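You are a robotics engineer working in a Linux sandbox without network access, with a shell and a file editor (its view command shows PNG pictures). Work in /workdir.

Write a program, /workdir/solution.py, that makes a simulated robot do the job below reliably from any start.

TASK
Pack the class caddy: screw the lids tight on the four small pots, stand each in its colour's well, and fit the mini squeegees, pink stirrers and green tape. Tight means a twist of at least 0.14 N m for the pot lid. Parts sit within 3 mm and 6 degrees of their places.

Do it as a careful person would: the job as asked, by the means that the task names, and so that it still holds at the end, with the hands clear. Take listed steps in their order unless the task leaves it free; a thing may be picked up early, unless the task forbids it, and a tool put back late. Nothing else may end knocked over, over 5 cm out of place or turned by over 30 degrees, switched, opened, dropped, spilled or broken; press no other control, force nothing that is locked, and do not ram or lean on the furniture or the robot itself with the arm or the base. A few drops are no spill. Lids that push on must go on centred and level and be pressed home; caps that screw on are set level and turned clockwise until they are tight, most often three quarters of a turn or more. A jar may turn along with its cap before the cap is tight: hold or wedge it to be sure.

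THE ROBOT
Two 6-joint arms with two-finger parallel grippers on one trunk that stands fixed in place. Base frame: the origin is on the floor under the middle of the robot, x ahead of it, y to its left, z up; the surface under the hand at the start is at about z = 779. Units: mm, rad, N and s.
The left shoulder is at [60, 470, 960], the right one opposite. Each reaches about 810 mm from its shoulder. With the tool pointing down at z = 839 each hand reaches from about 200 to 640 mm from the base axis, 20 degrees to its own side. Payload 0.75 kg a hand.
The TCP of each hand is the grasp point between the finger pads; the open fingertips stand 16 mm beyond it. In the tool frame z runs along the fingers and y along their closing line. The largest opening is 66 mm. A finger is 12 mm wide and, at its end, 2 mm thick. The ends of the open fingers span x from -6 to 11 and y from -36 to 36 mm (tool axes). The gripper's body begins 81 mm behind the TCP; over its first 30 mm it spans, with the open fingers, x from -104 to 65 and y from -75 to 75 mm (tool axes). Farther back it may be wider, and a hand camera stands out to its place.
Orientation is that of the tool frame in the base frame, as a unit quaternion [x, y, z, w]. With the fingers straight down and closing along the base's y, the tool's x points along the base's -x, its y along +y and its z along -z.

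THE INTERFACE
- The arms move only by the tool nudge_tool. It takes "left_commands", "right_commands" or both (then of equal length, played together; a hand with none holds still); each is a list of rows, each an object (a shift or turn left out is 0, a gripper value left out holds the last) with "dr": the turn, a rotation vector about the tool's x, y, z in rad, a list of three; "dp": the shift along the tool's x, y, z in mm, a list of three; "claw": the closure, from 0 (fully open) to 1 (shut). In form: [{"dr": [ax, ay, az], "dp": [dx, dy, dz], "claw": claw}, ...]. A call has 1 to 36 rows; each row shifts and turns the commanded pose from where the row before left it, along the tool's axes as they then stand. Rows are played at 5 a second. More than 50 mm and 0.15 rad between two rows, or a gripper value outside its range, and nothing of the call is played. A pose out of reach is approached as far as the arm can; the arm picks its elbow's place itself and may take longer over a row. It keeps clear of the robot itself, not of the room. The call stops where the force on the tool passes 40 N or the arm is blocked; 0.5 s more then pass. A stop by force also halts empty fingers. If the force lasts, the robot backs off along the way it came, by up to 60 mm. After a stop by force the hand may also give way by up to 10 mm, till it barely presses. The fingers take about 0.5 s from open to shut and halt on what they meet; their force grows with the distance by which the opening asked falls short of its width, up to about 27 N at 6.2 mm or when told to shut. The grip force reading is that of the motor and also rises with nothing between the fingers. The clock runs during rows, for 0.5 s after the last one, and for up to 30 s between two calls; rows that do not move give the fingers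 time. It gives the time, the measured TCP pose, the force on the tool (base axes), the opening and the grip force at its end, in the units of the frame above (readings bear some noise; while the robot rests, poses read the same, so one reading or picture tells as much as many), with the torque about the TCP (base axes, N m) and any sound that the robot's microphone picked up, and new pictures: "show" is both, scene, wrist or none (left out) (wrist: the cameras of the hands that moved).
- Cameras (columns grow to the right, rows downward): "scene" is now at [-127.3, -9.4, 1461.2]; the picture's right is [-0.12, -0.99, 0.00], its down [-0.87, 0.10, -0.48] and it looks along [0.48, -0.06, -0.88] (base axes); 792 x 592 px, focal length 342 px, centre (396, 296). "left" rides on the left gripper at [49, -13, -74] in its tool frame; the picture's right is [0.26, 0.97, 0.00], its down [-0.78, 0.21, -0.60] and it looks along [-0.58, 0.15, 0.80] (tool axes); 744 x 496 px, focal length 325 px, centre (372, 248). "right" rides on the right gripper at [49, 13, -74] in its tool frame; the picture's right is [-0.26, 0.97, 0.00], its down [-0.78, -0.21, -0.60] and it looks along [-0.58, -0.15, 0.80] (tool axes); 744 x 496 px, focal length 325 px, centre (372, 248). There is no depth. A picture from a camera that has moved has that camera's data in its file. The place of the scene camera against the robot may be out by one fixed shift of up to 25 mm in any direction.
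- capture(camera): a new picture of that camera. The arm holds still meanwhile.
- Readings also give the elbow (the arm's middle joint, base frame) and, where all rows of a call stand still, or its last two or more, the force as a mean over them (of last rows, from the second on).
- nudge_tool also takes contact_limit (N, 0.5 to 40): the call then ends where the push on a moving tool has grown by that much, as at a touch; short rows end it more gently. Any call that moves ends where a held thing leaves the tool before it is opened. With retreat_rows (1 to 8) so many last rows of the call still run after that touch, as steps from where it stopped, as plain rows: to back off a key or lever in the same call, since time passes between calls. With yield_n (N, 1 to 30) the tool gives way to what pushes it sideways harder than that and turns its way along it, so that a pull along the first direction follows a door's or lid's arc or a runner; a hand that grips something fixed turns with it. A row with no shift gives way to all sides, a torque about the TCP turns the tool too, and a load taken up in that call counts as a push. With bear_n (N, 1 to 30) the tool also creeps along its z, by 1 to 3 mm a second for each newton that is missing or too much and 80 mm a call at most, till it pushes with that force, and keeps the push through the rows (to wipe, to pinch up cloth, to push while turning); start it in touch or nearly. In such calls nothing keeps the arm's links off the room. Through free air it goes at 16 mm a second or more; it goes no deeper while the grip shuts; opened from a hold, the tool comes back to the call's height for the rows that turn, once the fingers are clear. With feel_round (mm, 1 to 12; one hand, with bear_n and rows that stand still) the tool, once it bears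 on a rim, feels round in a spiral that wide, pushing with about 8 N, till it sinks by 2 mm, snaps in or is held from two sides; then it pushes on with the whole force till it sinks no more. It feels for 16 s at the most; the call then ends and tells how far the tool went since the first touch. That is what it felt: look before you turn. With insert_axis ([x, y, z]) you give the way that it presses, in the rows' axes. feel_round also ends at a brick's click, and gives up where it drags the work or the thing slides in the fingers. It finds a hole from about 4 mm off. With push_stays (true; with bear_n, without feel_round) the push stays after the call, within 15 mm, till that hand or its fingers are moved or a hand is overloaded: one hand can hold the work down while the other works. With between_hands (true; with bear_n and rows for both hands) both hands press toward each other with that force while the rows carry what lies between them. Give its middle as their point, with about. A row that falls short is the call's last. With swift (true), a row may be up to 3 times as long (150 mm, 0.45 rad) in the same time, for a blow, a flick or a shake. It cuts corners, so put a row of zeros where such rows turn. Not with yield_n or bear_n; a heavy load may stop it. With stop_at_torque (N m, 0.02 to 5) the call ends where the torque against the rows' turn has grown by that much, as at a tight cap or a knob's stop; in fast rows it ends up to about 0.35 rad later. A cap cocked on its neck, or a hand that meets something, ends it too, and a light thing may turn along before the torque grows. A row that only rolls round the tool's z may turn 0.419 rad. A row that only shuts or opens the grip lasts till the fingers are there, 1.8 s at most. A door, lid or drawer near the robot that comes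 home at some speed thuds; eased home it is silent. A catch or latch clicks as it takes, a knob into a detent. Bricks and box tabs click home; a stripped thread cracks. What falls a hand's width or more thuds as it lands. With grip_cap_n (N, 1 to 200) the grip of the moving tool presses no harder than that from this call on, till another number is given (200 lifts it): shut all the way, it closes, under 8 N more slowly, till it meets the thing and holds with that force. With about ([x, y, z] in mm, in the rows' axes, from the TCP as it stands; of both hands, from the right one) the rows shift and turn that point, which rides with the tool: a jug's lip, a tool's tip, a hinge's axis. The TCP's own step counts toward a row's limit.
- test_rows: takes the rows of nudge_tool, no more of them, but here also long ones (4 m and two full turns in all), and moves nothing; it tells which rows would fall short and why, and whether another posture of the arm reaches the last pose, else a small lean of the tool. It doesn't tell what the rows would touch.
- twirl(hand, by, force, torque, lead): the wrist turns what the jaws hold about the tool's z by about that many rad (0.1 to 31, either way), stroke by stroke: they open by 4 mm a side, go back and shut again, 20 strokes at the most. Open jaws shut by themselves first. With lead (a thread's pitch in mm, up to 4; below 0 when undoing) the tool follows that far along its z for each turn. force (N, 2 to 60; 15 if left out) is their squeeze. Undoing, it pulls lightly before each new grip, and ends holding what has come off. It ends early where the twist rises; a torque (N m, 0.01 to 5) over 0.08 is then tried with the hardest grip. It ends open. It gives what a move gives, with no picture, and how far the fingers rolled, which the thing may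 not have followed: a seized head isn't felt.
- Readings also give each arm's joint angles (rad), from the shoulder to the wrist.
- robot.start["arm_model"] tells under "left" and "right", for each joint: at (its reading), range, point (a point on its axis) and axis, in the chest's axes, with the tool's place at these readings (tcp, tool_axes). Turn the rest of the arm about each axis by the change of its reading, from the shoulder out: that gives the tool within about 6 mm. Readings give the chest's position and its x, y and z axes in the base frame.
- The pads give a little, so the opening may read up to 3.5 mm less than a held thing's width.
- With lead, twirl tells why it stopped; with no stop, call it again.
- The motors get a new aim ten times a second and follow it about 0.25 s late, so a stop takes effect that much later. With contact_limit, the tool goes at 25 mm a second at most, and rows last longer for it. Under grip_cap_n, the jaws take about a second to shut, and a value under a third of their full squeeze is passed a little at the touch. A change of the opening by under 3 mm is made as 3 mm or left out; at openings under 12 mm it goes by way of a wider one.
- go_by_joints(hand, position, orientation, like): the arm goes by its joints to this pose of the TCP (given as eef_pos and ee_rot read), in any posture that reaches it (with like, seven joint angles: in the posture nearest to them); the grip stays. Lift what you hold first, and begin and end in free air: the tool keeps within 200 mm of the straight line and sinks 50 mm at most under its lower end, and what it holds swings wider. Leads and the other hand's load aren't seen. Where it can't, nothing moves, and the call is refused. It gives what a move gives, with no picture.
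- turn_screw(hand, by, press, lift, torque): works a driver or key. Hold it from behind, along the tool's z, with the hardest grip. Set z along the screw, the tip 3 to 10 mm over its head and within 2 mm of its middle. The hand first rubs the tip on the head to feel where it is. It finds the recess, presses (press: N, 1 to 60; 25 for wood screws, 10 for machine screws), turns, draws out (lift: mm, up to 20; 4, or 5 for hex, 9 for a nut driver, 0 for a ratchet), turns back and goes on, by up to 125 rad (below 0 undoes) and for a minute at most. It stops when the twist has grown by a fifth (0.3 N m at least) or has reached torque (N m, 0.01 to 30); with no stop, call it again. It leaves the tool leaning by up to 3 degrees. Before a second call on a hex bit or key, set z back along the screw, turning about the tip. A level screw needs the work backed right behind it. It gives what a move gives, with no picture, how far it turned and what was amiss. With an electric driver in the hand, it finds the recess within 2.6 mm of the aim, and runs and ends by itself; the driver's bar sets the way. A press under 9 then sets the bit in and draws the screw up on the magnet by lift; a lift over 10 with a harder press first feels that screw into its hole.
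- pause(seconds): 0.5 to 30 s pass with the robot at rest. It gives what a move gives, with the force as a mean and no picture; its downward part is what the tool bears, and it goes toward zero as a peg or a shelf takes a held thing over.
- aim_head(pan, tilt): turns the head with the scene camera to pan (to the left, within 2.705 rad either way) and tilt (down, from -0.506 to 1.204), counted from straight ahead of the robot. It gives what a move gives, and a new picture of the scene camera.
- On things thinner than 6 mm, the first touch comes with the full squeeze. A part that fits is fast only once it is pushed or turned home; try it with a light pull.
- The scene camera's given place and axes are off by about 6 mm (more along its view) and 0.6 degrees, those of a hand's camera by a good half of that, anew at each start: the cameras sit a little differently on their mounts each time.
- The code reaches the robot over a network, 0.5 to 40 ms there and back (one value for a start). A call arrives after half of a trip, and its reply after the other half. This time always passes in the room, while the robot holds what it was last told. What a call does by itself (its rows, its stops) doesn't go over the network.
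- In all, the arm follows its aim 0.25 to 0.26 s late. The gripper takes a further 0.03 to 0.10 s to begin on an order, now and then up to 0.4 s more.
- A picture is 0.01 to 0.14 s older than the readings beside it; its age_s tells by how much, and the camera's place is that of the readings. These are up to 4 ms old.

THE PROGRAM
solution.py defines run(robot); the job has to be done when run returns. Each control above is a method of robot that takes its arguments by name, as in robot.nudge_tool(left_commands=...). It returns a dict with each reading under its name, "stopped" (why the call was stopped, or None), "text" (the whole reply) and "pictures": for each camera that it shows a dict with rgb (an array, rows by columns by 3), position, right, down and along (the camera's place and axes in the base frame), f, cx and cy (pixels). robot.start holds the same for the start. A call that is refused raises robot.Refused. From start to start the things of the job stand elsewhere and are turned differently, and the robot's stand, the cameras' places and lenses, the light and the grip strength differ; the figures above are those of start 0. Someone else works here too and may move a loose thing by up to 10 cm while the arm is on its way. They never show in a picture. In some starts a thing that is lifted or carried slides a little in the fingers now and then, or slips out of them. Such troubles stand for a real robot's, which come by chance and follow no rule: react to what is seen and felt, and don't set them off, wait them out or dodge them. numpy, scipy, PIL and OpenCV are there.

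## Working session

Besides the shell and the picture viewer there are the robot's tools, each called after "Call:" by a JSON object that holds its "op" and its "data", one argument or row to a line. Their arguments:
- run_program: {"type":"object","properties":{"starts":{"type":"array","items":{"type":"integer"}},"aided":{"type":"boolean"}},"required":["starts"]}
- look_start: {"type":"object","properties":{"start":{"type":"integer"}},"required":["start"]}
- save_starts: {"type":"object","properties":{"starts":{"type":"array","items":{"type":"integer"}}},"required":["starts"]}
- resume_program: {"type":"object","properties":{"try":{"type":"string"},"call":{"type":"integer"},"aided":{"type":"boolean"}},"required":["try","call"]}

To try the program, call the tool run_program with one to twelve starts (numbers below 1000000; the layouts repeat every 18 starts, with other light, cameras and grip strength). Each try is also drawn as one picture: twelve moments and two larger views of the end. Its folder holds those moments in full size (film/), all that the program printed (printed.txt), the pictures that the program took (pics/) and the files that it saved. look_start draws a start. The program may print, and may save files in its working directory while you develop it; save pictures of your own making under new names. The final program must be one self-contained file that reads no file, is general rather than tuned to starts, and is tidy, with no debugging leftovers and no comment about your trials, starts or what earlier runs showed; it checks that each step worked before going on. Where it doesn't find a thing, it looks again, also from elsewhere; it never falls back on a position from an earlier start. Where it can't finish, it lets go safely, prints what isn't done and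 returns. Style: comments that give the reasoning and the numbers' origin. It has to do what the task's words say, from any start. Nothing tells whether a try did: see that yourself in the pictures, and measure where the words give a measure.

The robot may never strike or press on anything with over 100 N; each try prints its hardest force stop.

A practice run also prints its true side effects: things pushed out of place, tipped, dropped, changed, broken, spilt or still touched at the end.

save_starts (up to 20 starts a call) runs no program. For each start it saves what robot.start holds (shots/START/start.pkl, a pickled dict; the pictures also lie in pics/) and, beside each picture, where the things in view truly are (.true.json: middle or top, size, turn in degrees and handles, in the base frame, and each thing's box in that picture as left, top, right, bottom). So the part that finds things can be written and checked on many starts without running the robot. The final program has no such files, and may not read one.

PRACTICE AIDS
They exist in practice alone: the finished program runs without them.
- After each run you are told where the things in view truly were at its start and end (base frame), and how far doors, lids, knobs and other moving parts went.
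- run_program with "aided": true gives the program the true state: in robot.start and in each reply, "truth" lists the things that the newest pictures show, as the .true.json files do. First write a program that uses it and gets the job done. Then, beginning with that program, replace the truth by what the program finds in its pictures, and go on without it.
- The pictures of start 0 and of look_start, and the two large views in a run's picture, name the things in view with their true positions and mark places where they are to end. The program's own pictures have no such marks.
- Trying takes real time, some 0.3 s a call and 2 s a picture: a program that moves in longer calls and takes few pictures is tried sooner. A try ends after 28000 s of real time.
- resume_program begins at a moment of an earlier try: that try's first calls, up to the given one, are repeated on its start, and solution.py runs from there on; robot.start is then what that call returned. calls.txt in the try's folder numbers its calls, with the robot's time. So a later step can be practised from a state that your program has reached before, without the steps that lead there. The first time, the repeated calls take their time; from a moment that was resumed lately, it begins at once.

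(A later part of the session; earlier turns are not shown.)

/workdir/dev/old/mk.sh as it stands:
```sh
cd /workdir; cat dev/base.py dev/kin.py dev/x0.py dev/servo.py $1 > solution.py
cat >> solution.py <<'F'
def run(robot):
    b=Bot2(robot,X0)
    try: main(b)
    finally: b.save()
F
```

```bash
cd /workdir; ls; ls dev dev/src dev/exp; wc -l dev/src/*.py; cat dev/mk.sh; cat dev/src/a_head.py dev/src/b_kin.py
```

```text
dev
pics
runs
shots
solution.py
start0
dev:
data.py
exp
load.py
mk.sh
mont.py
old
plan_dry.py
plan_world.py
see.py
src
trace.py
wrap.py

dev/exp:
aim.py
band.py
collect.py
keep.py
one.py
strip.py

dev/src:
a_head.py
b_kin.py
c_arm.py
d_shapes.py
e_view.py
f_sight.py
g_world.py
h_calib.py
i_survey.py
j_plan.py
k_hands.py
l_pack.py
m_lids.py
n_job.py
  108 dev/src/a_head.py
  101 dev/src/b_kin.py
  109 dev/src/c_arm.py
   90 dev/src/d_shapes.py
  184 dev/src/e_view.py
   79 dev/src/f_sight.py
  214 dev/src/g_world.py
   84 dev/src/h_calib.py
  138 dev/src/i_survey.py
  140 dev/src/j_plan.py
  180 dev/src/k_hands.py
  114 dev/src/l_pack.py
  204 dev/src/m_lids.py
   78 dev/src/n_job.py
 1823 total
cd /workdir; cat dev/src/*.py dev/wrap.py "$@" > solution.py; python3 -c "import solution"
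"""Pack the class caddy with two arms.

Lengths are in mm and angles in rad. A pose is a 4 x 4 matrix; arrays of poses broadcast.
"""
import itertools
from collections import Counter
from functools import partial

import cv2
import numpy as np
from scipy.optimize import least_squares
from scipy.spatial import Delaunay
from scipy.spatial.transform import Rotation


class Setback(Exception):
    """A step did not work out; looking again and trying anew may help."""


# ---------------------------------------------------------------------------------------------
# Poses
# ---------------------------------------------------------------------------------------------

X, Y, Z = 0, 1, 2


def shift(x=0.0, y=0.0, z=0.0):
    xyz = np.stack(np.broadcast_arrays(x, y, z), -1)
    pose = np.tile(np.eye(4), xyz.shape[:-1] + (1, 1))
    pose[..., :3, 3] = xyz
    return pose


def turn(axis, angle):
    i, j = (axis + 1) % 3, (axis + 2) % 3
    pose = np.tile(np.eye(4), np.shape(angle) + (1, 1))
    pose[..., i, i] = pose[..., j, j] = np.cos(angle)
    pose[..., j, i], pose[..., i, j] = np.sin(angle), -np.sin(angle)
    return pose


def frame(position, axes):
    pose = np.eye(4)
    pose[:3, :3], pose[:3, 3] = axes, position
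    return pose


def step_pose(step):
    """The pose for a step of six numbers: a shift and a rotation vector."""
    return frame(step[:3], cv2.Rodrigues(np.array(step[3:], float))[0])


def step_between(start, end):
    """The step, in the axes of start, that leads from one pose to the other."""
    pose = inverse(start) @ end
    return np.concatenate([pose[..., :3, 3], Rotation.from_matrix(pose[..., :3, :3]).as_rotvec()], -1)


def inverse(pose):
    return np.linalg.inv(pose)


def origin(pose):
    return pose[..., :3, 3]


def carry(pose, points):
    """Points (n x 3) given in the frame of the pose(s), seen from the outer frame."""
    return points @ np.swapaxes(pose[..., :3, :3], -1, -2) + pose[..., None, :3, 3]


def yaw_of(pose):
    return np.arctan2(pose[..., Y, X], pose[..., X, X])


def tilt_of(pose):
    return np.arccos(np.clip(pose[..., Z, Z], -1, 1))


def length(vectors):
    return np.linalg.norm(vectors, axis=-1)


def unit(vectors):
    return vectors / np.maximum(length(vectors), 1e-9)[..., None]


def apart(a, b):
    """Distance between two poses along the table."""
    return length(origin(a)[..., :2] - origin(b)[..., :2])


def grid(xs, ys, pitch):
    """Shifts that cover a rectangle."""
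    x, y = np.meshgrid(np.arange(xs[0], xs[1] + 0.01, pitch), np.arange(ys[0], ys[1] + 0.01, pitch))
    return shift(x.ravel(), y.ravel())


def combine(outer, inner):
    """Every pose of one array after every pose of another."""
    return (outer[:, None] @ inner).reshape(-1, 4, 4)


def spins(count):
    return turn(Z, np.arange(count) * 2 * np.pi / count)


DOWN = turn(Y, np.pi)  # the tool with its fingers straight down


# ---------------------------------------------------------------------------------------------
# Kinematics
# ---------------------------------------------------------------------------------------------

# Links as robot.start["arm_model"] gives them; the upper arm is cranked by 59.55 mm.
CRANK, UPPER_ARM, FOREARM, HAND = 59.55, 300.0, 300.0, 199.7
UPPER_SPAN, CRANK_ANGLE = np.hypot(CRANK, UPPER_ARM), np.arctan2(CRANK, UPPER_ARM)
WAIST, SHOULDER, ELBOW, SWIVEL, WRIST, ROLL = range(6)
# The joints' ranges, less a margin. The elbow stays 0.28 rad and the wrist 0.2 rad short of
# straight: there the robot, which is sent poses and not angles, could choose another posture.
JOINT_MIN = np.array([-2.9, -1.7, CRANK_ANGLE + 0.28, -2.9, 0.2, -3.0])
JOINT_MAX = np.array([2.9, 1.18, 3.0, 2.9, 2.15, 3.0])
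# How far a real arm is expected to differ from its model, after the task's figures: the place
# (3) and tilt (2) of its stand, its joints' zeros (6), its camera's place (3) and turn (3).
ERROR_SPREAD = np.array([8, 8, 12] + [0.01] * 2 + [0.05] * 6 + [2.5, 2.5, 6] + [0.005] * 3)


def tool_reading(reply, side):
    return frame(reply[side + "_eef_pos"], Rotation.from_quat(reply[side + "_ee_rot"]).as_matrix())


def camera_reading(picture):
    axes = np.transpose([picture["right"], picture["down"], picture["along"]])
    return frame(picture["position"], Rotation.from_matrix(axes).as_matrix())


class Chain:
    """One arm's geometry, both as the robot believes it and as calibrated."""

    def __init__(self, side, start):
        model = start["arm_model"][side]
        self.side = side
        self.shoulder = np.round(np.add(start["chest position"], model["point"][1]))
        handed = np.sign(model["axis"][0][Z])  # the left arm counts its turning joints the other way
        self.signs = np.array([handed, 1, 1, handed, 1, handed])
        self.given_mount = inverse(tool_reading(start, side)) @ camera_reading(start["pictures"][side])
        self.set_errors(np.zeros(len(ERROR_SPREAD)))

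    def set_errors(self, errors):
        self.errors = errors
        self.stand = step_pose(np.r_[self.shoulder + errors[:3], errors[3:5], 0])
        self.zeros = errors[5:11]
        self.mount = self.given_mount @ step_pose(errors[11:])

    @staticmethod
    def links(q):
        """Frames of the elbow and of the tool, from the shoulder."""
        q = np.moveaxis(q, -1, 0)
        elbow = turn(Z, q[WAIST]) @ turn(Y, q[SHOULDER]) @ shift(CRANK, 0, UPPER_ARM) @ turn(Y, q[ELBOW])
        wrist = elbow @ shift(z=FOREARM) @ turn(Z, q[SWIVEL]) @ turn(Y, q[WRIST])
        return elbow, wrist @ turn(Z, q[ROLL]) @ shift(z=HAND)

    def believed(self, q):
        return shift(*self.shoulder) @ self.links(q)[1]

    def elbow(self, q):
        return self.stand @ self.links(q + self.zeros)[0]

    def tool(self, q):
        return self.stand @ self.links(q + self.zeros)[1]

    def camera(self, q):
        return self.tool(q) @ self.mount

    def jacobian(self, q):
        """The tool's step, in its own axes, for each rad of each joint (6 x 6)."""
        return step_between(self.believed(q), self.believed(q + 1e-5 * np.eye(6))).T / 1e-5

    def read(self, reply):
        """Joint angles from a reply. They come rounded to 1 mrad, which is 0.6 mm at the tool,
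        so they are blended with the pose reading; each weighs by the inverse of its rounding."""
        q = np.delete(reply[self.side + "_joint angles"], 2) * self.signs
        weights = np.array([10, 10, 10, 1500, 1500, 1500])
        rows = np.vstack([self.jacobian(q) * weights[:, None], 3000 * np.eye(6)])
        misfit = step_between(self.believed(q), tool_reading(reply, self.side)) * weights
        return q + np.linalg.lstsq(rows, np.r_[misfit, np.zeros(6)], rcond=None)[0]

    def solve(self, pose, pull_in=False):
        """Joint readings that put the real tool at the pose(s); NaN where there are none.
        With pull_in, a pose that is too far out is brought in level toward the shoulder."""
        pose = inverse(self.stand) @ pose
        wrist = origin(pose) - HAND * pose[..., :3, Z]
        out, up = length(wrist[..., :2]), wrist[..., Z]
        straight, bent = UPPER_SPAN ** 2 + FOREARM ** 2, 2 * UPPER_SPAN * FOREARM
        if pull_in:
            reach = straight + bent * np.cos(JOINT_MIN[ELBOW] - CRANK_ANGLE + self.zeros[ELBOW] + 0.05)
            out = np.minimum(out, np.sqrt(np.maximum(reach - up ** 2, 1.0)))
        bend = np.arccos(np.clip((out ** 2 + up ** 2 - straight) / bent, -1, 1))
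        rise = np.arctan2(out, up) - np.arctan2(FOREARM * np.sin(bend), UPPER_SPAN + FOREARM * np.cos(bend))
        waist = np.arctan2(wrist[..., Y], wrist[..., X])
        rest = turn(Y, -rise - bend) @ turn(Z, -waist) @ pose
        q = np.stack([waist, rise - CRANK_ANGLE, bend + CRANK_ANGLE,
                      np.arctan2(rest[..., Y, Z], rest[..., X, Z]), tilt_of(rest),
                      np.arctan2(rest[..., Z, Y], -rest[..., Z, X])], -1) - self.zeros
        return np.where(np.all((q >= JOINT_MIN) & (q <= JOINT_MAX), -1, keepdims=True), q, np.nan)


def reached(q):
    return ~np.isnan(q[..., 0])
```

```bash
cd /workdir; cat dev/src/c_arm.py dev/src/d_shapes.py
```

```text
# ---------------------------------------------------------------------------------------------
# Driving an arm
# ---------------------------------------------------------------------------------------------

OPEN = 66.0
ROW_SHIFT, ROW_TURN, ROW_ROLL, CALL_ROWS = 45.0, 0.14, 0.4, 36  # just inside nudge_tool's limits
# A joint stops short of its aim by friction and weight. So the aim must lead it by this much when
# its angle falls (first row) or rises; the shoulder needs more for each rad that it leans out.
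LEAD = np.array([[-3, -15, -7, -3, -6, -3], [3, 8, 7, 3, 2, 3]]) / 1000
LEAD_PER_LEAN = np.array([[0, -17, 0, 0, 0, 0], [0, -6, 0, 0, 0, 0]]) / 1000
MOST_TRIM = np.array([6, 16, 20, 15, 15, 15]) / 1000  # a joint that lacks more is being held back
STIFFNESS = np.array([150, 230, 230, 60, 100, 10])  # N m per rad of lead, from the torque readings


class Halted(Setback):
    """The robot ended a move by itself."""


class Arm(Chain):
    """Moves in joint space, since that is where friction and the arm's errors are simple."""

    def __init__(self, robot, side):
        super().__init__(side, robot.start)
        self.robot = robot
        self.trim = np.zeros((2, 6))  # what is learnt on the spot, on top of LEAD
        self.load = None  # the thing in the fingers
        self.take_in(robot.start)
        self.aim_from_here()

    def take_in(self, reply):
        self.reply = reply
        self.q = self.read(reply)
        self.width = reply[self.side + "_width"]

    def aim_from_here(self):
        self.aim, self.aim_q = tool_reading(self.reply, self.side), self.q.copy()

    @property
    def pose(self):
        return self.tool(self.q)

    def play(self, rows, **options):
        for first in range(0, len(rows), CALL_ROWS):
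            commands = {self.side + "_commands": rows[first:first + CALL_ROWS]}
            self.take_in(self.robot.nudge_tool(**commands, **options))
            if self.reply["stopped"]:
                self.aim_from_here()  # as the robot does after a stop
                raise Halted(self.reply["stopped"])

    def send(self, aims, pace=1.0):
        """Lead the motors' aim through these joint angles."""
        rows = []
        for aim_q in aims:
            only_roll = np.abs(aim_q - self.aim_q)[:ROLL].max() < 1e-9
            limits = pace * np.array([ROW_SHIFT, ROW_ROLL if only_roll else ROW_TURN])
            for count in itertools.count(1):
                poses = self.believed(np.linspace(self.aim_q, aim_q, count + 1))
                if np.all(length(step_between(poses[:-1], poses[1:]).reshape(-1, 2, 3)) <= limits):
                    break
            for pose in poses[1:]:
                # The robot rounds each row; doing so here keeps both counts of the aim the same.
                step = step_between(self.aim, pose)
                rows.append({"dp": step[:3].round(1).tolist(), "dr": step[3:].round(4).tolist()})
                self.aim = self.aim @ step_pose(rows[-1]["dp"] + rows[-1]["dr"])
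            self.aim_q = aim_q
        self.play(rows + [{}] * (len(rows) > 2))  # after a longer move the arm needs a row to come to rest

    def follow(self, path, pace=1.0, learn=True):
        """Take the joints along a path, each aim leading its joint in the way that it is going.
        In free air, what a joint then lacks trims its lead: by half, as half of it is chance."""
        start, at, lead = self.q, self.q, self.aim_q - self.q
        way, aims = np.zeros(6), []
        for q in path:
            moves = np.abs(q - at) > 0.0007  # half a motor's count
            way, at = np.where(moves, np.sign(q - at), way), np.where(moves, q, at)
            falling, rising = LEAD + LEAD_PER_LEAN * q[SHOULDER] + self.trim
            lead = np.where(moves, np.where(way > 0, rising, falling), lead)
            aims.append(at + lead)
        self.send(aims, pace)
        for joint in np.flatnonzero(way) if learn else ():
            if len(path) > 1 or (self.q - start)[joint] * way[joint] > -0.001:
                self.trim[int(way[joint] > 0), joint] += 0.5 * (at - self.q)[joint]
        self.trim = np.clip(self.trim, -MOST_TRIM, MOST_TRIM)

    def slide(self, pose, pace=0.4, learn=True):
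        """Move the tool along a straight line."""
        start = self.pose
        step = step_between(start, pose)
        count = int(max(length(step[:3]) / (pace * ROW_SHIFT), length(step[3:]) / (pace * ROW_TURN)) * 1.1) + 1
        path = self.solve(np.array([start @ step_pose(step * (i + 1) / count) for i in range(count)]))
        if not reached(path).all():
            raise Setback(f"the {self.side} arm does not reach there")
        self.follow(path, learn=learn)

    def settle(self, pose, within, point=(0, 0, 0), tries=6):
        """Go to a pose nearby and correct until a point of the tool is that close to its place."""
        for _ in range(tries):
            miss = step_between(pose @ shift(*point), self.pose @ shift(*point))
            if length(miss[:3]) < within and length(miss[3:]) < 0.02 * within + 0.004:
                break
            self.slide(pose)

    def holds(self, shape):
        return abs(self.width - shape.width + 1.2) < 3  # the pads give by about 1.2 mm

    def grip(self, width):
        self.play([{"claw": float(np.clip(1 - width / OPEN, 0, 1))}, {}])


# ---------------------------------------------------------------------------------------------
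# The things, as measured in close pictures
# ---------------------------------------------------------------------------------------------

TABLE = 779.0
COLOURS = ("red", "yellow", "white", "blue")

# The caddy's frame lies in the middle of its top, x from the red well to the blue, y to the back.
CADDY_SIZE = np.array([250.0, 125.0, 22.0])
CADDY_TOP = TABLE + CADDY_SIZE[Z]
WELLS = {colour: (x, -28.0) for colour, x in zip(COLOURS, (-90.0, -30.0, 30.0, 90.0))}
RING_RADIUS = 28.0  # outer edge of the painted ring round a well
SLOTS = {"squeegee": [(-95.0, 38.0), (-45.0, 38.0)], "stirrer": [(68.0, 38.0), (103.0, 38.0)]}
SLOT_SIZE = {"squeegee": (37.0, 5.7), "stirrer": (8.7, 4.7)}
PEG, PEG_RADIUS, PEG_HEIGHT = (15.0, 38.0), 12.0, 20.0
HOLE_DEPTH = 15.0

# The drying block's frame is in the middle of its top too, x from the squeegees to the stirrers.
BLOCK_SIZE = np.array([104.0, 90.0, 29.0])
BLOCK_SLOTS = {"squeegee": [(-24.0, -25.0), (-24.0, 25.0)], "stirrer": [(33.0, -25.0), (33.0, 25.0)]}
BLOCK_DEPTH = 24.0


def circle(radius, z, count=48):
    angles = np.linspace(0, 2 * np.pi, count, endpoint=False)
    return np.stack([radius * np.cos(angles), radius * np.sin(angles), np.full(count, z)], 1)


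def drum(radius, low, high, chamfer=0.0):
    ends = [circle(radius - chamfer, low), circle(radius - chamfer, high)] if chamfer else []
    return np.vstack([circle(radius, low + chamfer), circle(radius, high - chamfer)] + ends)


def slab(thickness, *levels):
    """A flat convex part from its (width, height) at several levels."""
    return np.array([[x * width / 2, y * thickness / 2, z] for width, z in levels
                     for x in (-1, 1) for y in (-1, 1)])


class Box:
    """An obstacle: a box whose upright edges may be rounded, up to a cylinder."""

    def __init__(self, pose, low, high, rounded=False):
        self.into = inverse(pose @ shift(*np.add(low, high) / 2))
        self.half, self.top = np.subtract(high, low) / 2, (pose @ shift(*high))[Z, 3]
        self.radius = min(self.half[:2]) if rounded else 0.0

    def distance(self, points):
        beyond = np.abs(points @ self.into[:3, :3].T + self.into[:3, 3]) - self.half
        x, y, z = beyond[..., X] + self.radius, beyond[..., Y] + self.radius, beyond[..., Z]
        side = np.hypot(np.maximum(x, 0), np.maximum(y, 0)) + np.minimum(np.maximum(x, y), 0) - self.radius
        return np.hypot(np.maximum(side, 0), np.maximum(z, 0)) + np.minimum(np.maximum(side, z), 0)


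class Shape:
    """A thing's form as convex parts, given upright from its foot. Its own frame is at the
    height where it is gripped, and x is the way across which it is gripped."""

    def __init__(self, parts, grip_height, is_round, lying_tilt=np.pi / 2):
        self.parts = [part - [0, 0, grip_height] for part in parts]
        self.points = np.vstack(self.parts)
        self.grip_height, self.is_round = grip_height, is_round
        self.width = 2 * self.points[:, X].max()
        self.radius = length(self.points).max()
        self.upright, self.lying = self.resting(np.eye(4)), self.resting(turn(X, lying_tilt))
        self.alike = spins(24 if is_round else 2)  # turns that leave it looking the same

    def boxes(self, pose):
        return [Box(pose, part.min(0), part.max(0), self.is_round) for part in self.parts]

    def foot(self, pose):
        """Height of the lowest point."""
        return carry(pose, self.points)[..., Z].min(-1)

    def resting(self, attitude, level=TABLE):
        """The attitude (a turn), set down on a surface."""
        return shift(z=level - self.foot(attitude)) @ attitude


LID = Shape([drum(22.7, 0, 12, 0.8)], 6, True)
OPEN_POT = Shape([drum(22, 0, 27, 1.5), drum(20.25, 26, 36)], 17, True)
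SHUT_POT = Shape([drum(22, 0, 27, 1.5), drum(22.7, 27, 39, 0.8)], 33, True)
TAPE = Shape([drum(20.6, 0, 15)], 7.5, True)
PEG_SHAPE = Shape([drum(PEG_RADIUS, 0, PEG_HEIGHT)], 10, True)
# Lying, a squeegee rests on its blade's end and its thicker handle, 0.06 rad off level.
SQUEEGEE = Shape([slab(4.5, (35.5, 0), (35.5, 38)), slab(8.6, (35.6, 38), (35.6, 52))], 45, False, np.pi / 2 - 0.06)
STIRRER = Shape([slab(4, (6.5, 0), (8, 1), (8, 53)),
                 slab(4, (8, 52), (16, 60), (16, 77), (14, 81), (9, 84), (3, 85))], 69, False)
```

```bash
cd /workdir; cat dev/src/e_view.py dev/src/f_sight.py
```

```text
# ---------------------------------------------------------------------------------------------
# Pictures
# ---------------------------------------------------------------------------------------------

# A pixel's tone is three log ratios: blue to red, green to both of these, and its brightness to
# the table's. The table's wood also serves as the white balance. These are bounds on the tones.
WOOD, WOOD_BOUNDS = np.array([-0.5, 0, 0]), np.array([(-0.95, -0.12, 4.45), (-0.3, 0.1, 5.5)])
TONES = {"red": ((-9, -9, -9), (-0.6, -0.2, -0.25)), "yellow": ((-9, 0.13, -9), (-0.42, 9, 9)),
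         "white": ((-0.32, -0.1, -0.2), (0.05, 0.1, 9)), "blue": ((0.04, -0.12, -0.7), (9, 0.14, 9)),
         "lid": ((-0.7, -0.14, -9), (0.35, 0.12, -0.38)), "tape": ((-0.55, 0.14, -9), (0.15, 9, 9)),
         "squeegee": ((0.1, 0.14, -9), (9, 9, 9)), "stirrer": ((-0.95, -9, -0.95), (0, -0.15, 9))}
WORK_AREA = np.array([450, 0, TABLE, 360])  # a disc of table within reach: its middle and radius


def finger_wedges(width):
    """Hulls of the two fingers as their camera sees them, in the tool frame."""
    sections = [((-3, 10), 2.5, 16.5), ((-13, 31), 24, -55)]  # span in x, thickness, z
    return [np.array([[x, side * (width / 2 + y), z] for span, thickness, z in sections
                      for x in span for y in (0, thickness)]) for side in (-1, 1)]


class View:
    """A picture with the pose of its camera, and a mask of what is hidden in it."""

    def __init__(self, picture, camera):
        self.rgb = picture["rgb"]
        self.colour = cv2.GaussianBlur(self.rgb.astype(np.float32), (0, 0), 0.6)
        self.focal = picture["f"]
        self.centre = np.array([picture["cx"], picture["cy"]]) - 0.5  # pixels count from their middles
        self.hidden = np.zeros(self.rgb.shape[:2], np.uint8)
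        self.camera = camera
        red, green, blue = np.moveaxis(np.log(self.colour + 12), -1, 0)  # 12 keeps grain out of the darks
        tone = np.dstack([blue - red, green - (red + blue) / 2, (red + green + blue) / 3])
        probes = np.mgrid[:tone.shape[1]:4, :tone.shape[0]:4].reshape(2, -1).T
        places, tones = self.at_height(probes, TABLE), tone[probes[:, 1], probes[:, 0]]
        is_wood = np.all((tones > WOOD_BOUNDS[0]) & (tones < WOOD_BOUNDS[1]), 1)
        is_wood &= length(places - WORK_AREA[:3]) < WORK_AREA[3]
        cast = np.median(tones[is_wood] if is_wood.any() else WOOD_BOUNDS, 0) - WOOD
        unclipped = np.clip((255 - self.colour.max(-1, keepdims=True)) / 50, [0, 0, 1], 1)  # glare has no cast
        self.tone = tone - cast * unclipped
        self.likenesses = {}

    def likeness(self, name):
        """For each pixel, from 0 to 1, whether it has this colour."""
        if name not in self.likenesses:
            low, high = TONES[name]
            inside = np.minimum(self.tone - low, high - self.tone) / [0.12, 0.08, 0.3]
            self.likenesses[name] = np.clip(0.5 + inside.min(-1), 0, 1).astype(np.float32)
        return self.likenesses[name]

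    def project(self, points, pose=np.eye(4)):
        seen = carry(inverse(self.camera) @ pose, points)
        return seen[..., :2] / np.maximum(seen[..., 2:], 1.0) * self.focal + self.centre

    def at_height(self, pixels, z):
        rays = np.insert((pixels - self.centre) / self.focal, 2, 1.0, -1) @ self.camera[:3, :3].T
        return origin(self.camera) + rays * (z - self.camera[Z, 3]) / np.minimum(rays[..., 2:], -1e-3)

    def hull(self, points, pose=np.eye(4)):
        return cv2.convexHull(np.clip(self.project(points, pose), -4000, 4000).round().astype(np.int32))

    def hide(self, points, pose, margin=3):
        hull = self.hull(points, pose)
        cv2.fillConvexPoly(self.hidden, hull, 1)
        cv2.polylines(self.hidden, [hull], True, 1, 2 * margin)

    def shows(self, pixels):
        rows, columns = self.hidden.shape
        inside = np.all((pixels > 3) & (pixels < [columns - 4, rows - 4]), -1)
        return inside & (sample(self.hidden, pixels, cv2.INTER_NEAREST) == 0)


def hand_view(arm):
    view = View(arm.robot.capture(camera=arm.side)["pictures"][arm.side], arm.camera(arm.q))
    for wedge in finger_wedges(arm.width):
        view.hide(wedge, arm.pose)
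    view.hidden[int(0.8 * len(view.hidden)):] = 1  # the fingers' roots fill the lowest fifth
    return view


def sample(image, pixels, method=cv2.INTER_LINEAR):
    rows = pixels.astype(np.float32).reshape(-1, pixels.shape[-2], 2)
    values = [cv2.remap(image, batch, None, method, borderMode=cv2.BORDER_REPLICATE)
              for batch in np.array_split(rows, len(rows) // 30000 + 1)]  # remap takes 32767 rows at most
    return np.concatenate(values).reshape(pixels.shape[:-1] + image.shape[2:])


def strongest_step(image, pixels, normals, span, contrast):
    """Search across an outline for the edge: where it is, to a part of a pixel, and how strong.
    contrast rates the colour steps (inside less outside) along each line of search."""
    offsets = np.arange(-span - 1, span + 1.01, 0.5)
    profile = sample(image, pixels[:, None] + offsets[:, None] * normals[:, None])
    score = contrast(profile[:, :-2] - profile[:, 2:])
    best, each = np.argmax(score[:, 1:-1], 1) + 1, np.arange(len(pixels))
    before, peak, after = score[each, best - 1], score[each, best], score[each, best + 1]
    offset = offsets[best + 1] + 0.25 * (before - after) / np.minimum(before - 2 * peak + after, -1e-6)
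    is_peak = (peak >= before) & (peak >= after)
    return pixels + np.where(is_peak, offset, 0)[:, None] * normals, np.where(is_peak, peak, 0)


class Fit:
    """A model's pose, fitted to edges in a view. find_edges(pose, span) gives the model's points
    in view, the edges found for them, the normals there and the weights (0: no edge). spread says
    how far the pose may differ from the guess, as a step in the guess's axes."""

    def __init__(self, view, guess, spread, find_edges, spans, start=None):
        pose = guess if start is None else start
        prior = np.diag(1 / np.square(spread))
        self.support, self.count, self.information = 0.0, 0, np.zeros((6, 6))
        nudges = np.array([step_pose(step) for step in 1e-4 * np.eye(6)])
        for span in spans:
            points, edges, normals, weights = find_edges(pose, span)
            if np.count_nonzero(weights) < 8:
                self.support, self.count = 0.0, 0
                break
            for _ in range(4):
                misfit = np.sum((view.project(points, pose) - edges) * normals, -1)
                slope = (np.sum((view.project(points, pose @ nudges) - edges) * normals, -1) - misfit).T / 1e-4
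                # Cauchy weights shed edges that belong to something else.
                trust = weights / (1 + (misfit / (0.25 * span)) ** 2) / max(0.25 * span, 1.0) ** 2
                self.information = slope.T @ (trust[:, None] * slope)
                pull = slope.T @ (trust * misfit) + prior @ step_between(guess, pose)
                pose = pose @ step_pose(-np.linalg.solve(self.information + prior, pull))
            self.count = np.count_nonzero((weights > 0) & (np.abs(misfit) < 1.0))
            self.support = self.count / len(points)
        self.pose = pose


# ---------------------------------------------------------------------------------------------
# Seeing the caddy
# ---------------------------------------------------------------------------------------------

# The way that red, green and blue change from the wood to each painted ring, and to a dark slot.
RING_STEPS = unit(np.array([[-0.15, -0.9, -0.3], [0.3, 0.55, 0.1], [0.3, 0.6, 1.1], [-0.3, 0.3, 1.1]]))
SLOT_STEP = unit(np.array([-1.0, -1.0, -0.8]))


def caddy_marks():
    """Points along the edges on the caddy's top, with outward normals and colour steps.
    The top's own outline is wood against wood, so it has no step (zero)."""
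    marks = []
    for (x, y), step in zip(WELLS.values(), RING_STEPS):
        marks += [(RING_RADIUS * normal + [x, y, 0], normal, step) for normal in circle(1, 0)]
    oblongs = [(centre, SLOT_SIZE[kind], SLOT_STEP) for kind in SLOTS for centre in SLOTS[kind]]
    for centre, size, step in oblongs + [((0, 0), CADDY_SIZE, np.zeros(3))]:
        for along, side in itertools.product((X, Y), (-1, 1)):
            normal, half = side * np.eye(3)[1 - along], size[along] / 2 - 1.2  # keep off the corners
            middle = np.r_[centre, 0] + normal * size[1 - along] / 2
            marks += [(middle + offset * np.eye(3)[along], normal, step)
                      for offset in np.linspace(-half, half, int(2 * np.sqrt(size[along])))]
    return [np.array(column) for column in zip(*marks)]


MARKS, MARK_NORMALS, MARK_STEPS = caddy_marks()
PAINTED = MARK_STEPS.any(1)


def best_caddy_pose(view, poses):
    """Of many poses, the one at which the rings and slots stand out most from the wood."""
    tone = cv2.GaussianBlur(np.log(view.colour + 12), (0, 0), 1.2)
    scores = []
    for batch in np.array_split(poses, len(poses) // 500 + 1):
        inner, outer = (view.project((MARKS + side * 2.2 * MARK_NORMALS)[PAINTED], batch) for side in (-1, 1))
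        steps = np.sum((sample(tone, inner) - sample(tone, outer)) * MARK_STEPS[PAINTED], -1)
        scores.append(np.sum(np.clip(steps, -0.4, 0.4) * view.shows(inner), -1))
    return poses[np.argmax(np.concatenate(scores))]


def fit_caddy(view, guess, spread, start=None, spans=(8, 6, 4, 3, 2, 2), weights=np.ones(len(MARKS))):
    def find_edges(pose, span):
        pixels = view.project(MARKS, pose)
        along = unit(view.project(MARKS + 0.1 * np.cross(MARK_NORMALS, [0, 0, 1]), pose) - pixels)
        normals = np.stack([along[:, 1], -along[:, 0]], 1)
        use = view.shows(pixels) & (PAINTED | (span <= 3))  # the outline is easily confused from afar
        if not use.any():
            return MARKS[use], pixels[use], normals[use], weights[use]
        edges, strength = strongest_step(
            view.colour, pixels[use], normals[use], span,
            lambda steps: np.where(PAINTED[use, None], np.sum(steps * MARK_STEPS[use, None], -1), length(steps)))
        return MARKS[use], edges, normals[use], weights[use] * (strength > 6)  # 6 is above the grain

    return Fit(view, guess, np.array(spread, float), find_edges, spans, start)


# ---------------------------------------------------------------------------------------------
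# Seeing the loose things
# ---------------------------------------------------------------------------------------------

def outline(view, thing, poses, count, floor):
    """For each part of a thing: points spread evenly along its outline in the view, their pixels,
    the outward normals, and which of them show (those below floor are inside a holder)."""
    directions = circle(1, 0, count)[:, :2].T
    extents = [view.project(part, poses) @ directions for part in thing.shape.parts]
    for part, extent, tone in zip(thing.shape.parts, extents, thing.tones):
        corners = part[np.argmax(extent, -2)]
        sides = np.diff(view.project(np.concatenate([corners, corners[:, :1]], 1), poses), axis=1)
        ends = np.cumsum(length(sides), 1)
        along = ends[:, -1:] * (np.arange(count) + 0.5) / count
        side = np.arange(len(poses))[:, None], np.sum(ends[:, None] < along[..., None], -1)
        share = ((ends[side] - along) / np.maximum(length(sides)[side], 1e-9))[..., None]
        points = share * corners[side] + (1 - share) * np.roll(corners, -1, 1)[side]
        pixels = view.project(points, poses)
        shows = view.shows(pixels) & (carry(poses, points)[..., Z] > floor)
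        for other in extents:
            if other is not extent and tone != "lid":  # a lid stands out against its pot too
                shows &= np.any(pixels @ directions > other.max(1)[:, None], -1)
        yield points, pixels, unit(sides[side])[..., ::-1] * [1, -1], shows


def match(view, thing, poses, floor=0.0):
    """How well a thing would fit at each pose, up to 1: its colour just inside its outline and
    not just outside. The worst half of the outline counts again, as the corner of something large
    fits on one half only."""
    halves = np.array([np.roll(np.arange(24) < 12, first) for first in range(24)], float)
    scores = []
    for batch in np.array_split(poses, len(poses) // 1000 + 1):
        offset = np.maximum(2 * view.focal / length(origin(batch) - origin(view.camera)), 1.6)[:, None, None]
        parts = []
        for tone, (_, pixels, normals, shows) in zip(thing.tones, outline(view, thing, batch, 24, floor)):
            inner, outer = (sample(view.likeness(tone), pixels + k * offset * normals) for k in (-1, 1.3))
            by_half = (((inner - outer) * shows) @ halves + 0.3) / (shows @ halves + 1)  # unseen: a weak fit
            parts.append((by_half.mean(1) + by_half.min(1)) / 2)
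        scores.append(np.mean(parts, 0))
    return np.concatenate(scores)


def worth_matching(view, thing, poses):
    """A quick test for many poses: is the thing's colour there at all?"""
    top = thing.shape.parts[-1]
    probes = 0.7 * top[::len(top) // 8] + 0.3 * top.mean(0)
    return sample(view.likeness(thing.tones[-1]), view.project(probes, poses)).mean(1) > 0.3


def fit_thing(view, thing, guess, spread, start=None, floor=0.0, spans=(9, 6, 4, 3, 2, 2)):
    # The colour's own step says precisely where an edge is, and the likeness that it is the right one.
    images = [np.dstack([view.colour, cv2.GaussianBlur(view.likeness(tone), (0, 0), 1.5)]) for tone in thing.tones]

    def contrast(steps):
        return length(steps[..., :3]) * np.sqrt(np.clip(4 * steps[..., 3], 0, 1))

    def find_edges(pose, span):
        found = []
        for image, part in zip(images, outline(view, thing, pose[None], 96, floor)):
            points, pixels, normals, shows = (column[0] for column in part)
            edges, strength = strongest_step(image, pixels, normals, span, contrast)
            found.append([column[shows] for column in (points, edges, normals, 1.0 * (strength > 3))])
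        return [np.concatenate(column) for column in zip(*found)]

    return Fit(view, guess, np.array(spread, float), find_edges, spans, start)


TABLE_GRID = grid((180, 760), (-560, 560), 4)  # all of the table that the arms can reach


def find_caddy(view):
    """The caddy anywhere on the table: likely places of its yellow ring, then any turn about those."""
    places = TABLE_GRID @ shift(z=CADDY_TOP)
    ring, beyond = (sample(view.likeness("yellow"), view.project(circle(radius, 0, 16), places)).mean(1)
                    for radius in (RING_RADIUS - 3, RING_RADIUS + 6))
    poses = combine(places[np.argsort(beyond - ring)[:60]], spins(180)) @ inverse(shift(*WELLS["yellow"]))
    return best_caddy_pose(view, poses)
```

```bash
cd /workdir; cat dev/src/g_world.py dev/src/h_calib.py
```

```text
# ---------------------------------------------------------------------------------------------
# What stands where, and ways through it
# ---------------------------------------------------------------------------------------------

# The hand behind the fingers, in the tool frame (the task's figures, split up as the pictures
# show it): the fingers' rail, the cameras on either side of it, the motor and the wrist.
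HAND_BOXES = [((-30, -75, -111), (42, 75, -81)), ((-104, -23, -138), (-30, 23, -94)),
              ((36, -35, -115), (66, 35, -74)), ((-35, -35, -215), (35, 35, -111))]
FINGERTIP = 16.0
FURNITURE = [Box(np.eye(4), (-500, -1500, 0), (1500, 1500, TABLE)),
             Box(np.eye(4), (-500, -1500, 0), (165, 1500, 836))]  # the robot's own platform
HEADROOM = Box(np.eye(4), (0, -1500, 0), (1500, 1500, TABLE + 115))  # stirrers stand 90 mm high
PARKED = np.array([0.2, -0.15, 1.7, 0.0, 1.6, 0.0])  # high and aside, out of the head camera's sight
PASSING_GAP = 18.0  # a fast arm strays by about a centimetre


def balls_filling(low, high, radius, margin):
    """Balls (x, y, z, radius) on a grid that fill a box."""
    low, high = np.asarray(low, float), np.asarray(high, float)
    radius = min(radius, np.min(high - low) / 2)
    axes = [np.linspace(a + radius, b - radius, int((b - a - 2 * radius) / (1.6 * radius) + 1.9))
            for a, b in zip(low, high)]
    return np.array([[*centre, radius + margin] for centre in itertools.product(*axes)])


BODY_BALLS = np.vstack([balls_filling(low, high, 35, 6) for low, high in HAND_BOXES])


def hand_balls(width):
    """The hand as balls. The fingers are wedges; their margin grows toward the wrist."""
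    balls = [BODY_BALLS]
    for back, side in itertools.product((1.5, 6, 12, 20, 30, 42, 56, 72), (-1, 1)):
        half = 1 + 0.16 * back
        count = 4 if back < 25 else 3
        balls.append([[x, side * (width / 2 + half), FINGERTIP - back, half + 0.07 * back]
                      for x in np.linspace(-6 - 0.1 * back + half, 10.5 + 0.29 * back - half, count)])
    return np.vstack(balls)


def shape_balls(shape):
    balls = np.vstack([balls_filling(part.min(0), part.max(0), 8, 1) for part in shape.parts])
    if shape.is_round:  # draw the corners in
        out = length(balls[:, :2])
        balls[:, :2] *= np.minimum((shape.width / 2 + 1 - balls[:, 3]) / np.maximum(out, 1), 1)[:, None]
    return balls


def gaps(poses, balls, boxes):
    """The least gap between the balls and each box (last axis), at each pose of the balls' frame."""
    centres = carry(poses, balls[:, :3])
    return np.stack([np.min(box.distance(centres) - balls[:, 3], -1) for box in boxes], -1)


class Thing:
    def __init__(self, kind, shape, colour=None):
        self.kind, self.shape, self.colour = kind, shape, colour
        self.name = f"{colour} {kind}" if colour else kind
        self.tones = [colour or kind] * len(shape.parts)
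        self.pose = None  # None: not found
        self.grasp = None  # while it is held, its pose in the tool frame
        self.tight = False  # of a pot: its lid is on and tight
        self.slot = None  # while it stands in the drying block, its pose in the block's frame
        self.seat = None  # once it is in the caddy, its pose in the caddy's frame
        self.packed = False  # it has been seen to sit right there

    def reshape(self, shape):
        """A pot has gained or lost its lid."""
        self.pose = self.pose @ shift(z=shape.grip_height - self.shape.grip_height)
        self.shape, self.tones = shape, [self.colour, "lid" if shape is SHUT_POT else self.colour]

    def clearest(self):
        """What to look for: of a shut pot the lid, as its well has the pot's own colour."""
        return Thing("lid", LID) if self.shape is SHUT_POT else self

    def floor(self):
        """The level below which it is hidden in its holder."""
        if self.seat is not None and self.kind != "tape":
            return CADDY_TOP + 1.5
        return 0.0 if self.slot is None else TABLE + BLOCK_SIZE[Z] + 1.5


class World:
    def __init__(self, arms):
        self.arms = arms
        self.caddy = self.block = None
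        self.area = None  # the part of the table that is known to be good for putting things down
        self.pots = [Thing("pot", OPEN_POT, colour) for colour in COLOURS]
        self.lids = [Thing("lid", LID) for _ in COLOURS]
        self.squeegees = [Thing("squeegee", SQUEEGEE) for _ in SLOTS["squeegee"]]
        self.stirrers = [Thing("stirrer", STIRRER) for _ in SLOTS["stirrer"]]
        self.tape = Thing("tape", TAPE)
        for parts in self.squeegees, self.stirrers:
            for part, slot in zip(parts, BLOCK_SLOTS[parts[0].kind]):
                part.slot = shift(*slot, part.shape.grip_height - BLOCK_DEPTH)

    @property
    def things(self):
        return self.pots + self.lids + self.squeegees + self.stirrers + [self.tape]

    def standing(self, but=()):
        """The things that are known to be on the table or in a holder."""
        return [thing for thing in self.things if thing.pose is not None and thing.grasp is None and thing not in but]

    def set_caddy(self, pose):
        self.caddy = flat(pose, CADDY_TOP)
        for thing in self.things:
            if thing.seat is not None:
                thing.pose = self.caddy @ thing.seat

    def set_block(self, pose):
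        self.block = pose
        for thing in self.things:
            if thing.slot is not None:
                thing.pose = pose @ thing.slot

    def holders(self):
        boxes = [Box(pose, size * [-0.5, -0.5, -1], size * [0.5, 0.5, 0])
                 for pose, size in ((self.caddy, CADDY_SIZE), (self.block, BLOCK_SIZE)) if pose is not None]
        return boxes + ([] if self.caddy is None else PEG_SHAPE.boxes(self.caddy @ shift(*PEG, PEG_SHAPE.grip_height)))

    def obstacles(self, but=()):
        return FURNITURE + self.holders() + [box for thing in self.standing(but) for box in thing.shape.boxes(thing.pose)]

    def room(self, thing, poses):
        """The gap between a thing at these poses and all else on the table."""
        boxes = self.obstacles(but=[thing])[len(FURNITURE):]
        return gaps(poses, shape_balls(thing.shape), boxes).min(-1)

    def other(self, arm):
        return self.arms[arm is self.arms[0]]

    @staticmethod
    def balls(arm):
        """The hand, with what it holds."""
        if arm.load is None:
            return hand_balls(arm.width)
        load = shape_balls(arm.load.shape)
        return np.vstack([hand_balls(arm.width), np.c_[carry(arm.load.grasp, load[:, :3]), load[:, 3]]])

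    @staticmethod
    def arm_boxes(arm, q):
        tool, finger = arm.tool(q), arm.width / 2
        return ([Box(tool, low, high) for low, high in HAND_BOXES]
                + [Box(tool, (-14, -finger - 26, -81), (34, finger + 26, -25)),
                   Box(tool, (-10, -finger - 15, -25), (22, finger + 15, FINGERTIP)),
                   Box(arm.elbow(q), (-40, -40, -40), (40, 40, FOREARM + 40), rounded=True)])

    def travel(self, arm, goal, extra=()):
        """Take an arm to these joint angles by the lowest way that passes everything. Going
        straight in joint space keeps it within its ranges; low, a thing that slips out falls least."""
        if not reached(goal):
            raise Setback(f"the {arm.side} arm does not reach there")
        balls, other = self.balls(arm), self.other(arm)
        boxes = self.obstacles() + self.arm_boxes(other, other.q) + list(extra)
        if other.load is not None:
            boxes += other.load.shape.boxes(other.pose @ other.load.grasp)
        ends = arm.tool(np.array([arm.q, goal]))
        heights = origin(ends)[:, Z]
        ways = [np.array([arm.q, goal])]
        for rise in (0, 15, 30, 50, 75, 105, 140, 180):
            raised = arm.solve(shift(z=heights.max() + rise - heights) @ ends, pull_in=True)
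            ways += [np.array([arm.q, *raised, goal])] if reached(raised).all() else []
        best, best_lack = None, np.inf
        for way in ways:
            path = np.vstack([np.linspace(a, b, int(np.abs(b - a).max() / 0.025) + 2) for a, b in zip(way, way[1:])])
            poses = arm.tool(path)
            gap = gaps(poses, balls, boxes)
            run = np.r_[0, np.cumsum(length(np.diff(origin(poses), axis=0)))][:, None]
            # Near its ends the way may be as close to something as the ends themselves are.
            needed = np.minimum(np.minimum(gap[0] + 0.3 * run, gap[-1] + 0.3 * (run[-1] - run)) - 2, PASSING_GAP)
            lack = np.max(needed - gap)
            if lack < best_lack and np.all(gap > np.minimum(needed, 4)):
                best, best_lack = way, lack
            if best_lack <= 0:
                break
        if best is None:
            raise Setback(f"the {arm.side} arm has no free way")
        # The arm trails its aim and would cut the corners, so each leg is a move of its own.
        arm.trim *= 0.5  # much of it held for the old posture only
        for before, q in zip(best, best[1:]):
            if np.abs(q - before).max() > 0.001:
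                arm.follow([q], pace=0.7 if arm.load else 1.0, learn=False)

    def viewpoints(self, arm, point, scatter, distances, count=1500):
        """Postures, well above everything, from which a point shows over the fingers."""
        random = np.random.default_rng(0)
        draw = lambda low, high: random.uniform(low, high, count)
        target = point + scatter * np.stack([draw(-0.4, 0.4), draw(-1, 1), np.zeros(count)], 1)
        heading = np.arctan2(*(target - arm.shoulder)[:, [Y, X]].T) + draw(-1.2, 1.2)
        tool = turn(Z, heading) @ turn(Y, -draw(-0.3, 0.9)) @ DOWN @ turn(Z, draw(-2.8, 2.8))
        sight = unit(np.array([0, -0.4, 1])) * draw(*distances)[:, None]  # the picture's upper middle
        tool[:, :3, 3] = target - carry(tool @ arm.mount, sight[:, None])[:, 0]
        q, other = arm.solve(tool), self.other(arm)
        clear = gaps(tool, hand_balls(OPEN), [HEADROOM] + self.arm_boxes(other, other.q)).min(-1) > 10
        return q[reached(q) & clear & (np.abs(q[:, SWIVEL]) < 1.4) & (q[:, WRIST] > 0.4)]

    def park(self, arm):
        if not is_parked(arm):
            self.travel(arm, parked(arm))


def parked(arm):
    return PARKED * [-np.sign(arm.shoulder[Y]), 1, 1, 1, 1, 1]


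def is_parked(arm):
    return np.abs(arm.q - parked(arm)).max() < 0.1


def flat(pose, z):
    """A pose laid level at a given height."""
    return shift(*origin(pose)[:2], z) @ turn(Z, yaw_of(pose))


# ---------------------------------------------------------------------------------------------
# Calibration
# ---------------------------------------------------------------------------------------------

class Calibration:
    """The arms' readings are out by up to 25 mm and 8 degrees, but in the same way all through a
    job. Each hand looks at the caddy from several postures, and the errors of both arms are
    fitted together with the caddy's place, so that all these looks agree."""

    LOOKS = 8  # six numbers each, for an arm's 17 unknowns
    CADDY_SPREAD = np.array([15, 15, 0.04])  # the head camera's doubt in x, y and yaw
    LOOK_FLOOR = np.array([0.25, 0.25, 0.25, 0.002, 0.002, 0.0015])  # no look is trusted beyond this

    def __init__(self, world):
        self.world, self.first_caddy = world, world.caddy
        self.looks = {arm: [] for arm in world.arms}
        self.unknowns = np.zeros(2 * len(ERROR_SPREAD) + 3)  # each in units of its spread
        self.covariance = np.eye(len(self.unknowns))
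        self.random = np.random.default_rng(0)

    def adopt(self, unknowns):
        for arm, errors in zip(self.world.arms, unknowns[:-3].reshape(2, -1)):
            arm.set_errors(errors * ERROR_SPREAD)
        x, y, yaw = unknowns[-3:] * self.CADDY_SPREAD
        self.world.caddy = self.first_caddy @ shift(x, y) @ turn(Z, yaw)

    def expected(self, arm, q):
        return inverse(arm.camera(q)) @ self.world.caddy

    def slopes(self, arm, q):
        """How the caddy, as seen from these postures, changes with each unknown."""
        before, columns = self.expected(arm, q), []
        for change in 1e-3 * np.eye(len(self.unknowns)):
            self.adopt(self.unknowns + change)
            columns.append(step_between(before, self.expected(arm, q)) / 1e-3)
        self.adopt(self.unknowns)
        return np.stack(columns, -1)

    def misfits(self, unknowns):
        self.adopt(unknowns)
        rows = [unknowns]
        for arm, looks in self.looks.items():
            if looks:
                q, seen, weights = map(np.array, zip(*looks))
                rows.append((weights @ step_between(seen, self.expected(arm, q))[..., None]).ravel())
        return np.concatenate(rows)

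    def look(self, arm):
        view = hand_view(arm)
        slope = self.slopes(arm, arm.q)
        doubt = slope @ self.covariance @ slope.T + np.diag(np.square(4 * self.LOOK_FLOOR))
        steps = self.random.multivariate_normal(np.zeros(6), 2 * doubt, 15000)
        tries = shift(*steps[:, :3].T) @ turn(X, steps[:, 3]) @ turn(Y, steps[:, 4]) @ turn(Z, steps[:, 5])
        start = best_caddy_pose(view, self.world.caddy @ tries)
        fit = fit_caddy(view, self.world.caddy, [40, 40, 40, 0.2, 0.2, 0.2], start)
        if fit.support < 0.6 or fit.count < 100:
            return False
        doubt = np.linalg.inv(fit.information) + np.diag(np.square(self.LOOK_FLOOR))
        self.looks[arm].append((arm.q, inverse(view.camera) @ fit.pose, np.linalg.inv(np.linalg.cholesky(doubt))))
        solution = least_squares(self.misfits, self.unknowns, loss="soft_l1", f_scale=2, max_nfev=12)
        self.unknowns, self.covariance = solution.x, np.linalg.inv(solution.jac.T @ solution.jac)
        self.adopt(self.unknowns)
        return True

    def run(self):
        for arm in self.world.arms:
            postures = self.world.viewpoints(arm, origin(self.world.caddy @ shift(y=-15)), 50, (190, 290))
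            for _ in range(2 * self.LOOKS):
                if len(self.looks[arm]) == self.LOOKS or not len(postures):
                    break
                # The next posture is the one with most to tell, for the way that it takes.
                slopes = self.slopes(arm, postures) / self.LOOK_FLOOR[:, None]
                gain = np.linalg.slogdet(np.eye(6) + slopes @ self.covariance @ np.swapaxes(slopes, 1, 2))[1]
                best = np.argmax(gain - 0.3 * np.abs(postures - arm.q).max(1))
                self.world.travel(arm, postures[best], [HEADROOM])
                postures = np.delete(postures, best, 0)
                self.look(arm)
            self.world.park(arm)
            if len(self.looks[arm]) < self.LOOKS - 2:
                raise Setback(f"the {arm.side} hand could not make out the caddy")
        if np.sqrt(np.mean(np.square(self.misfits(self.unknowns)))) > 3:
            raise Setback("the looks at the caddy disagree; it may have been moved")
```

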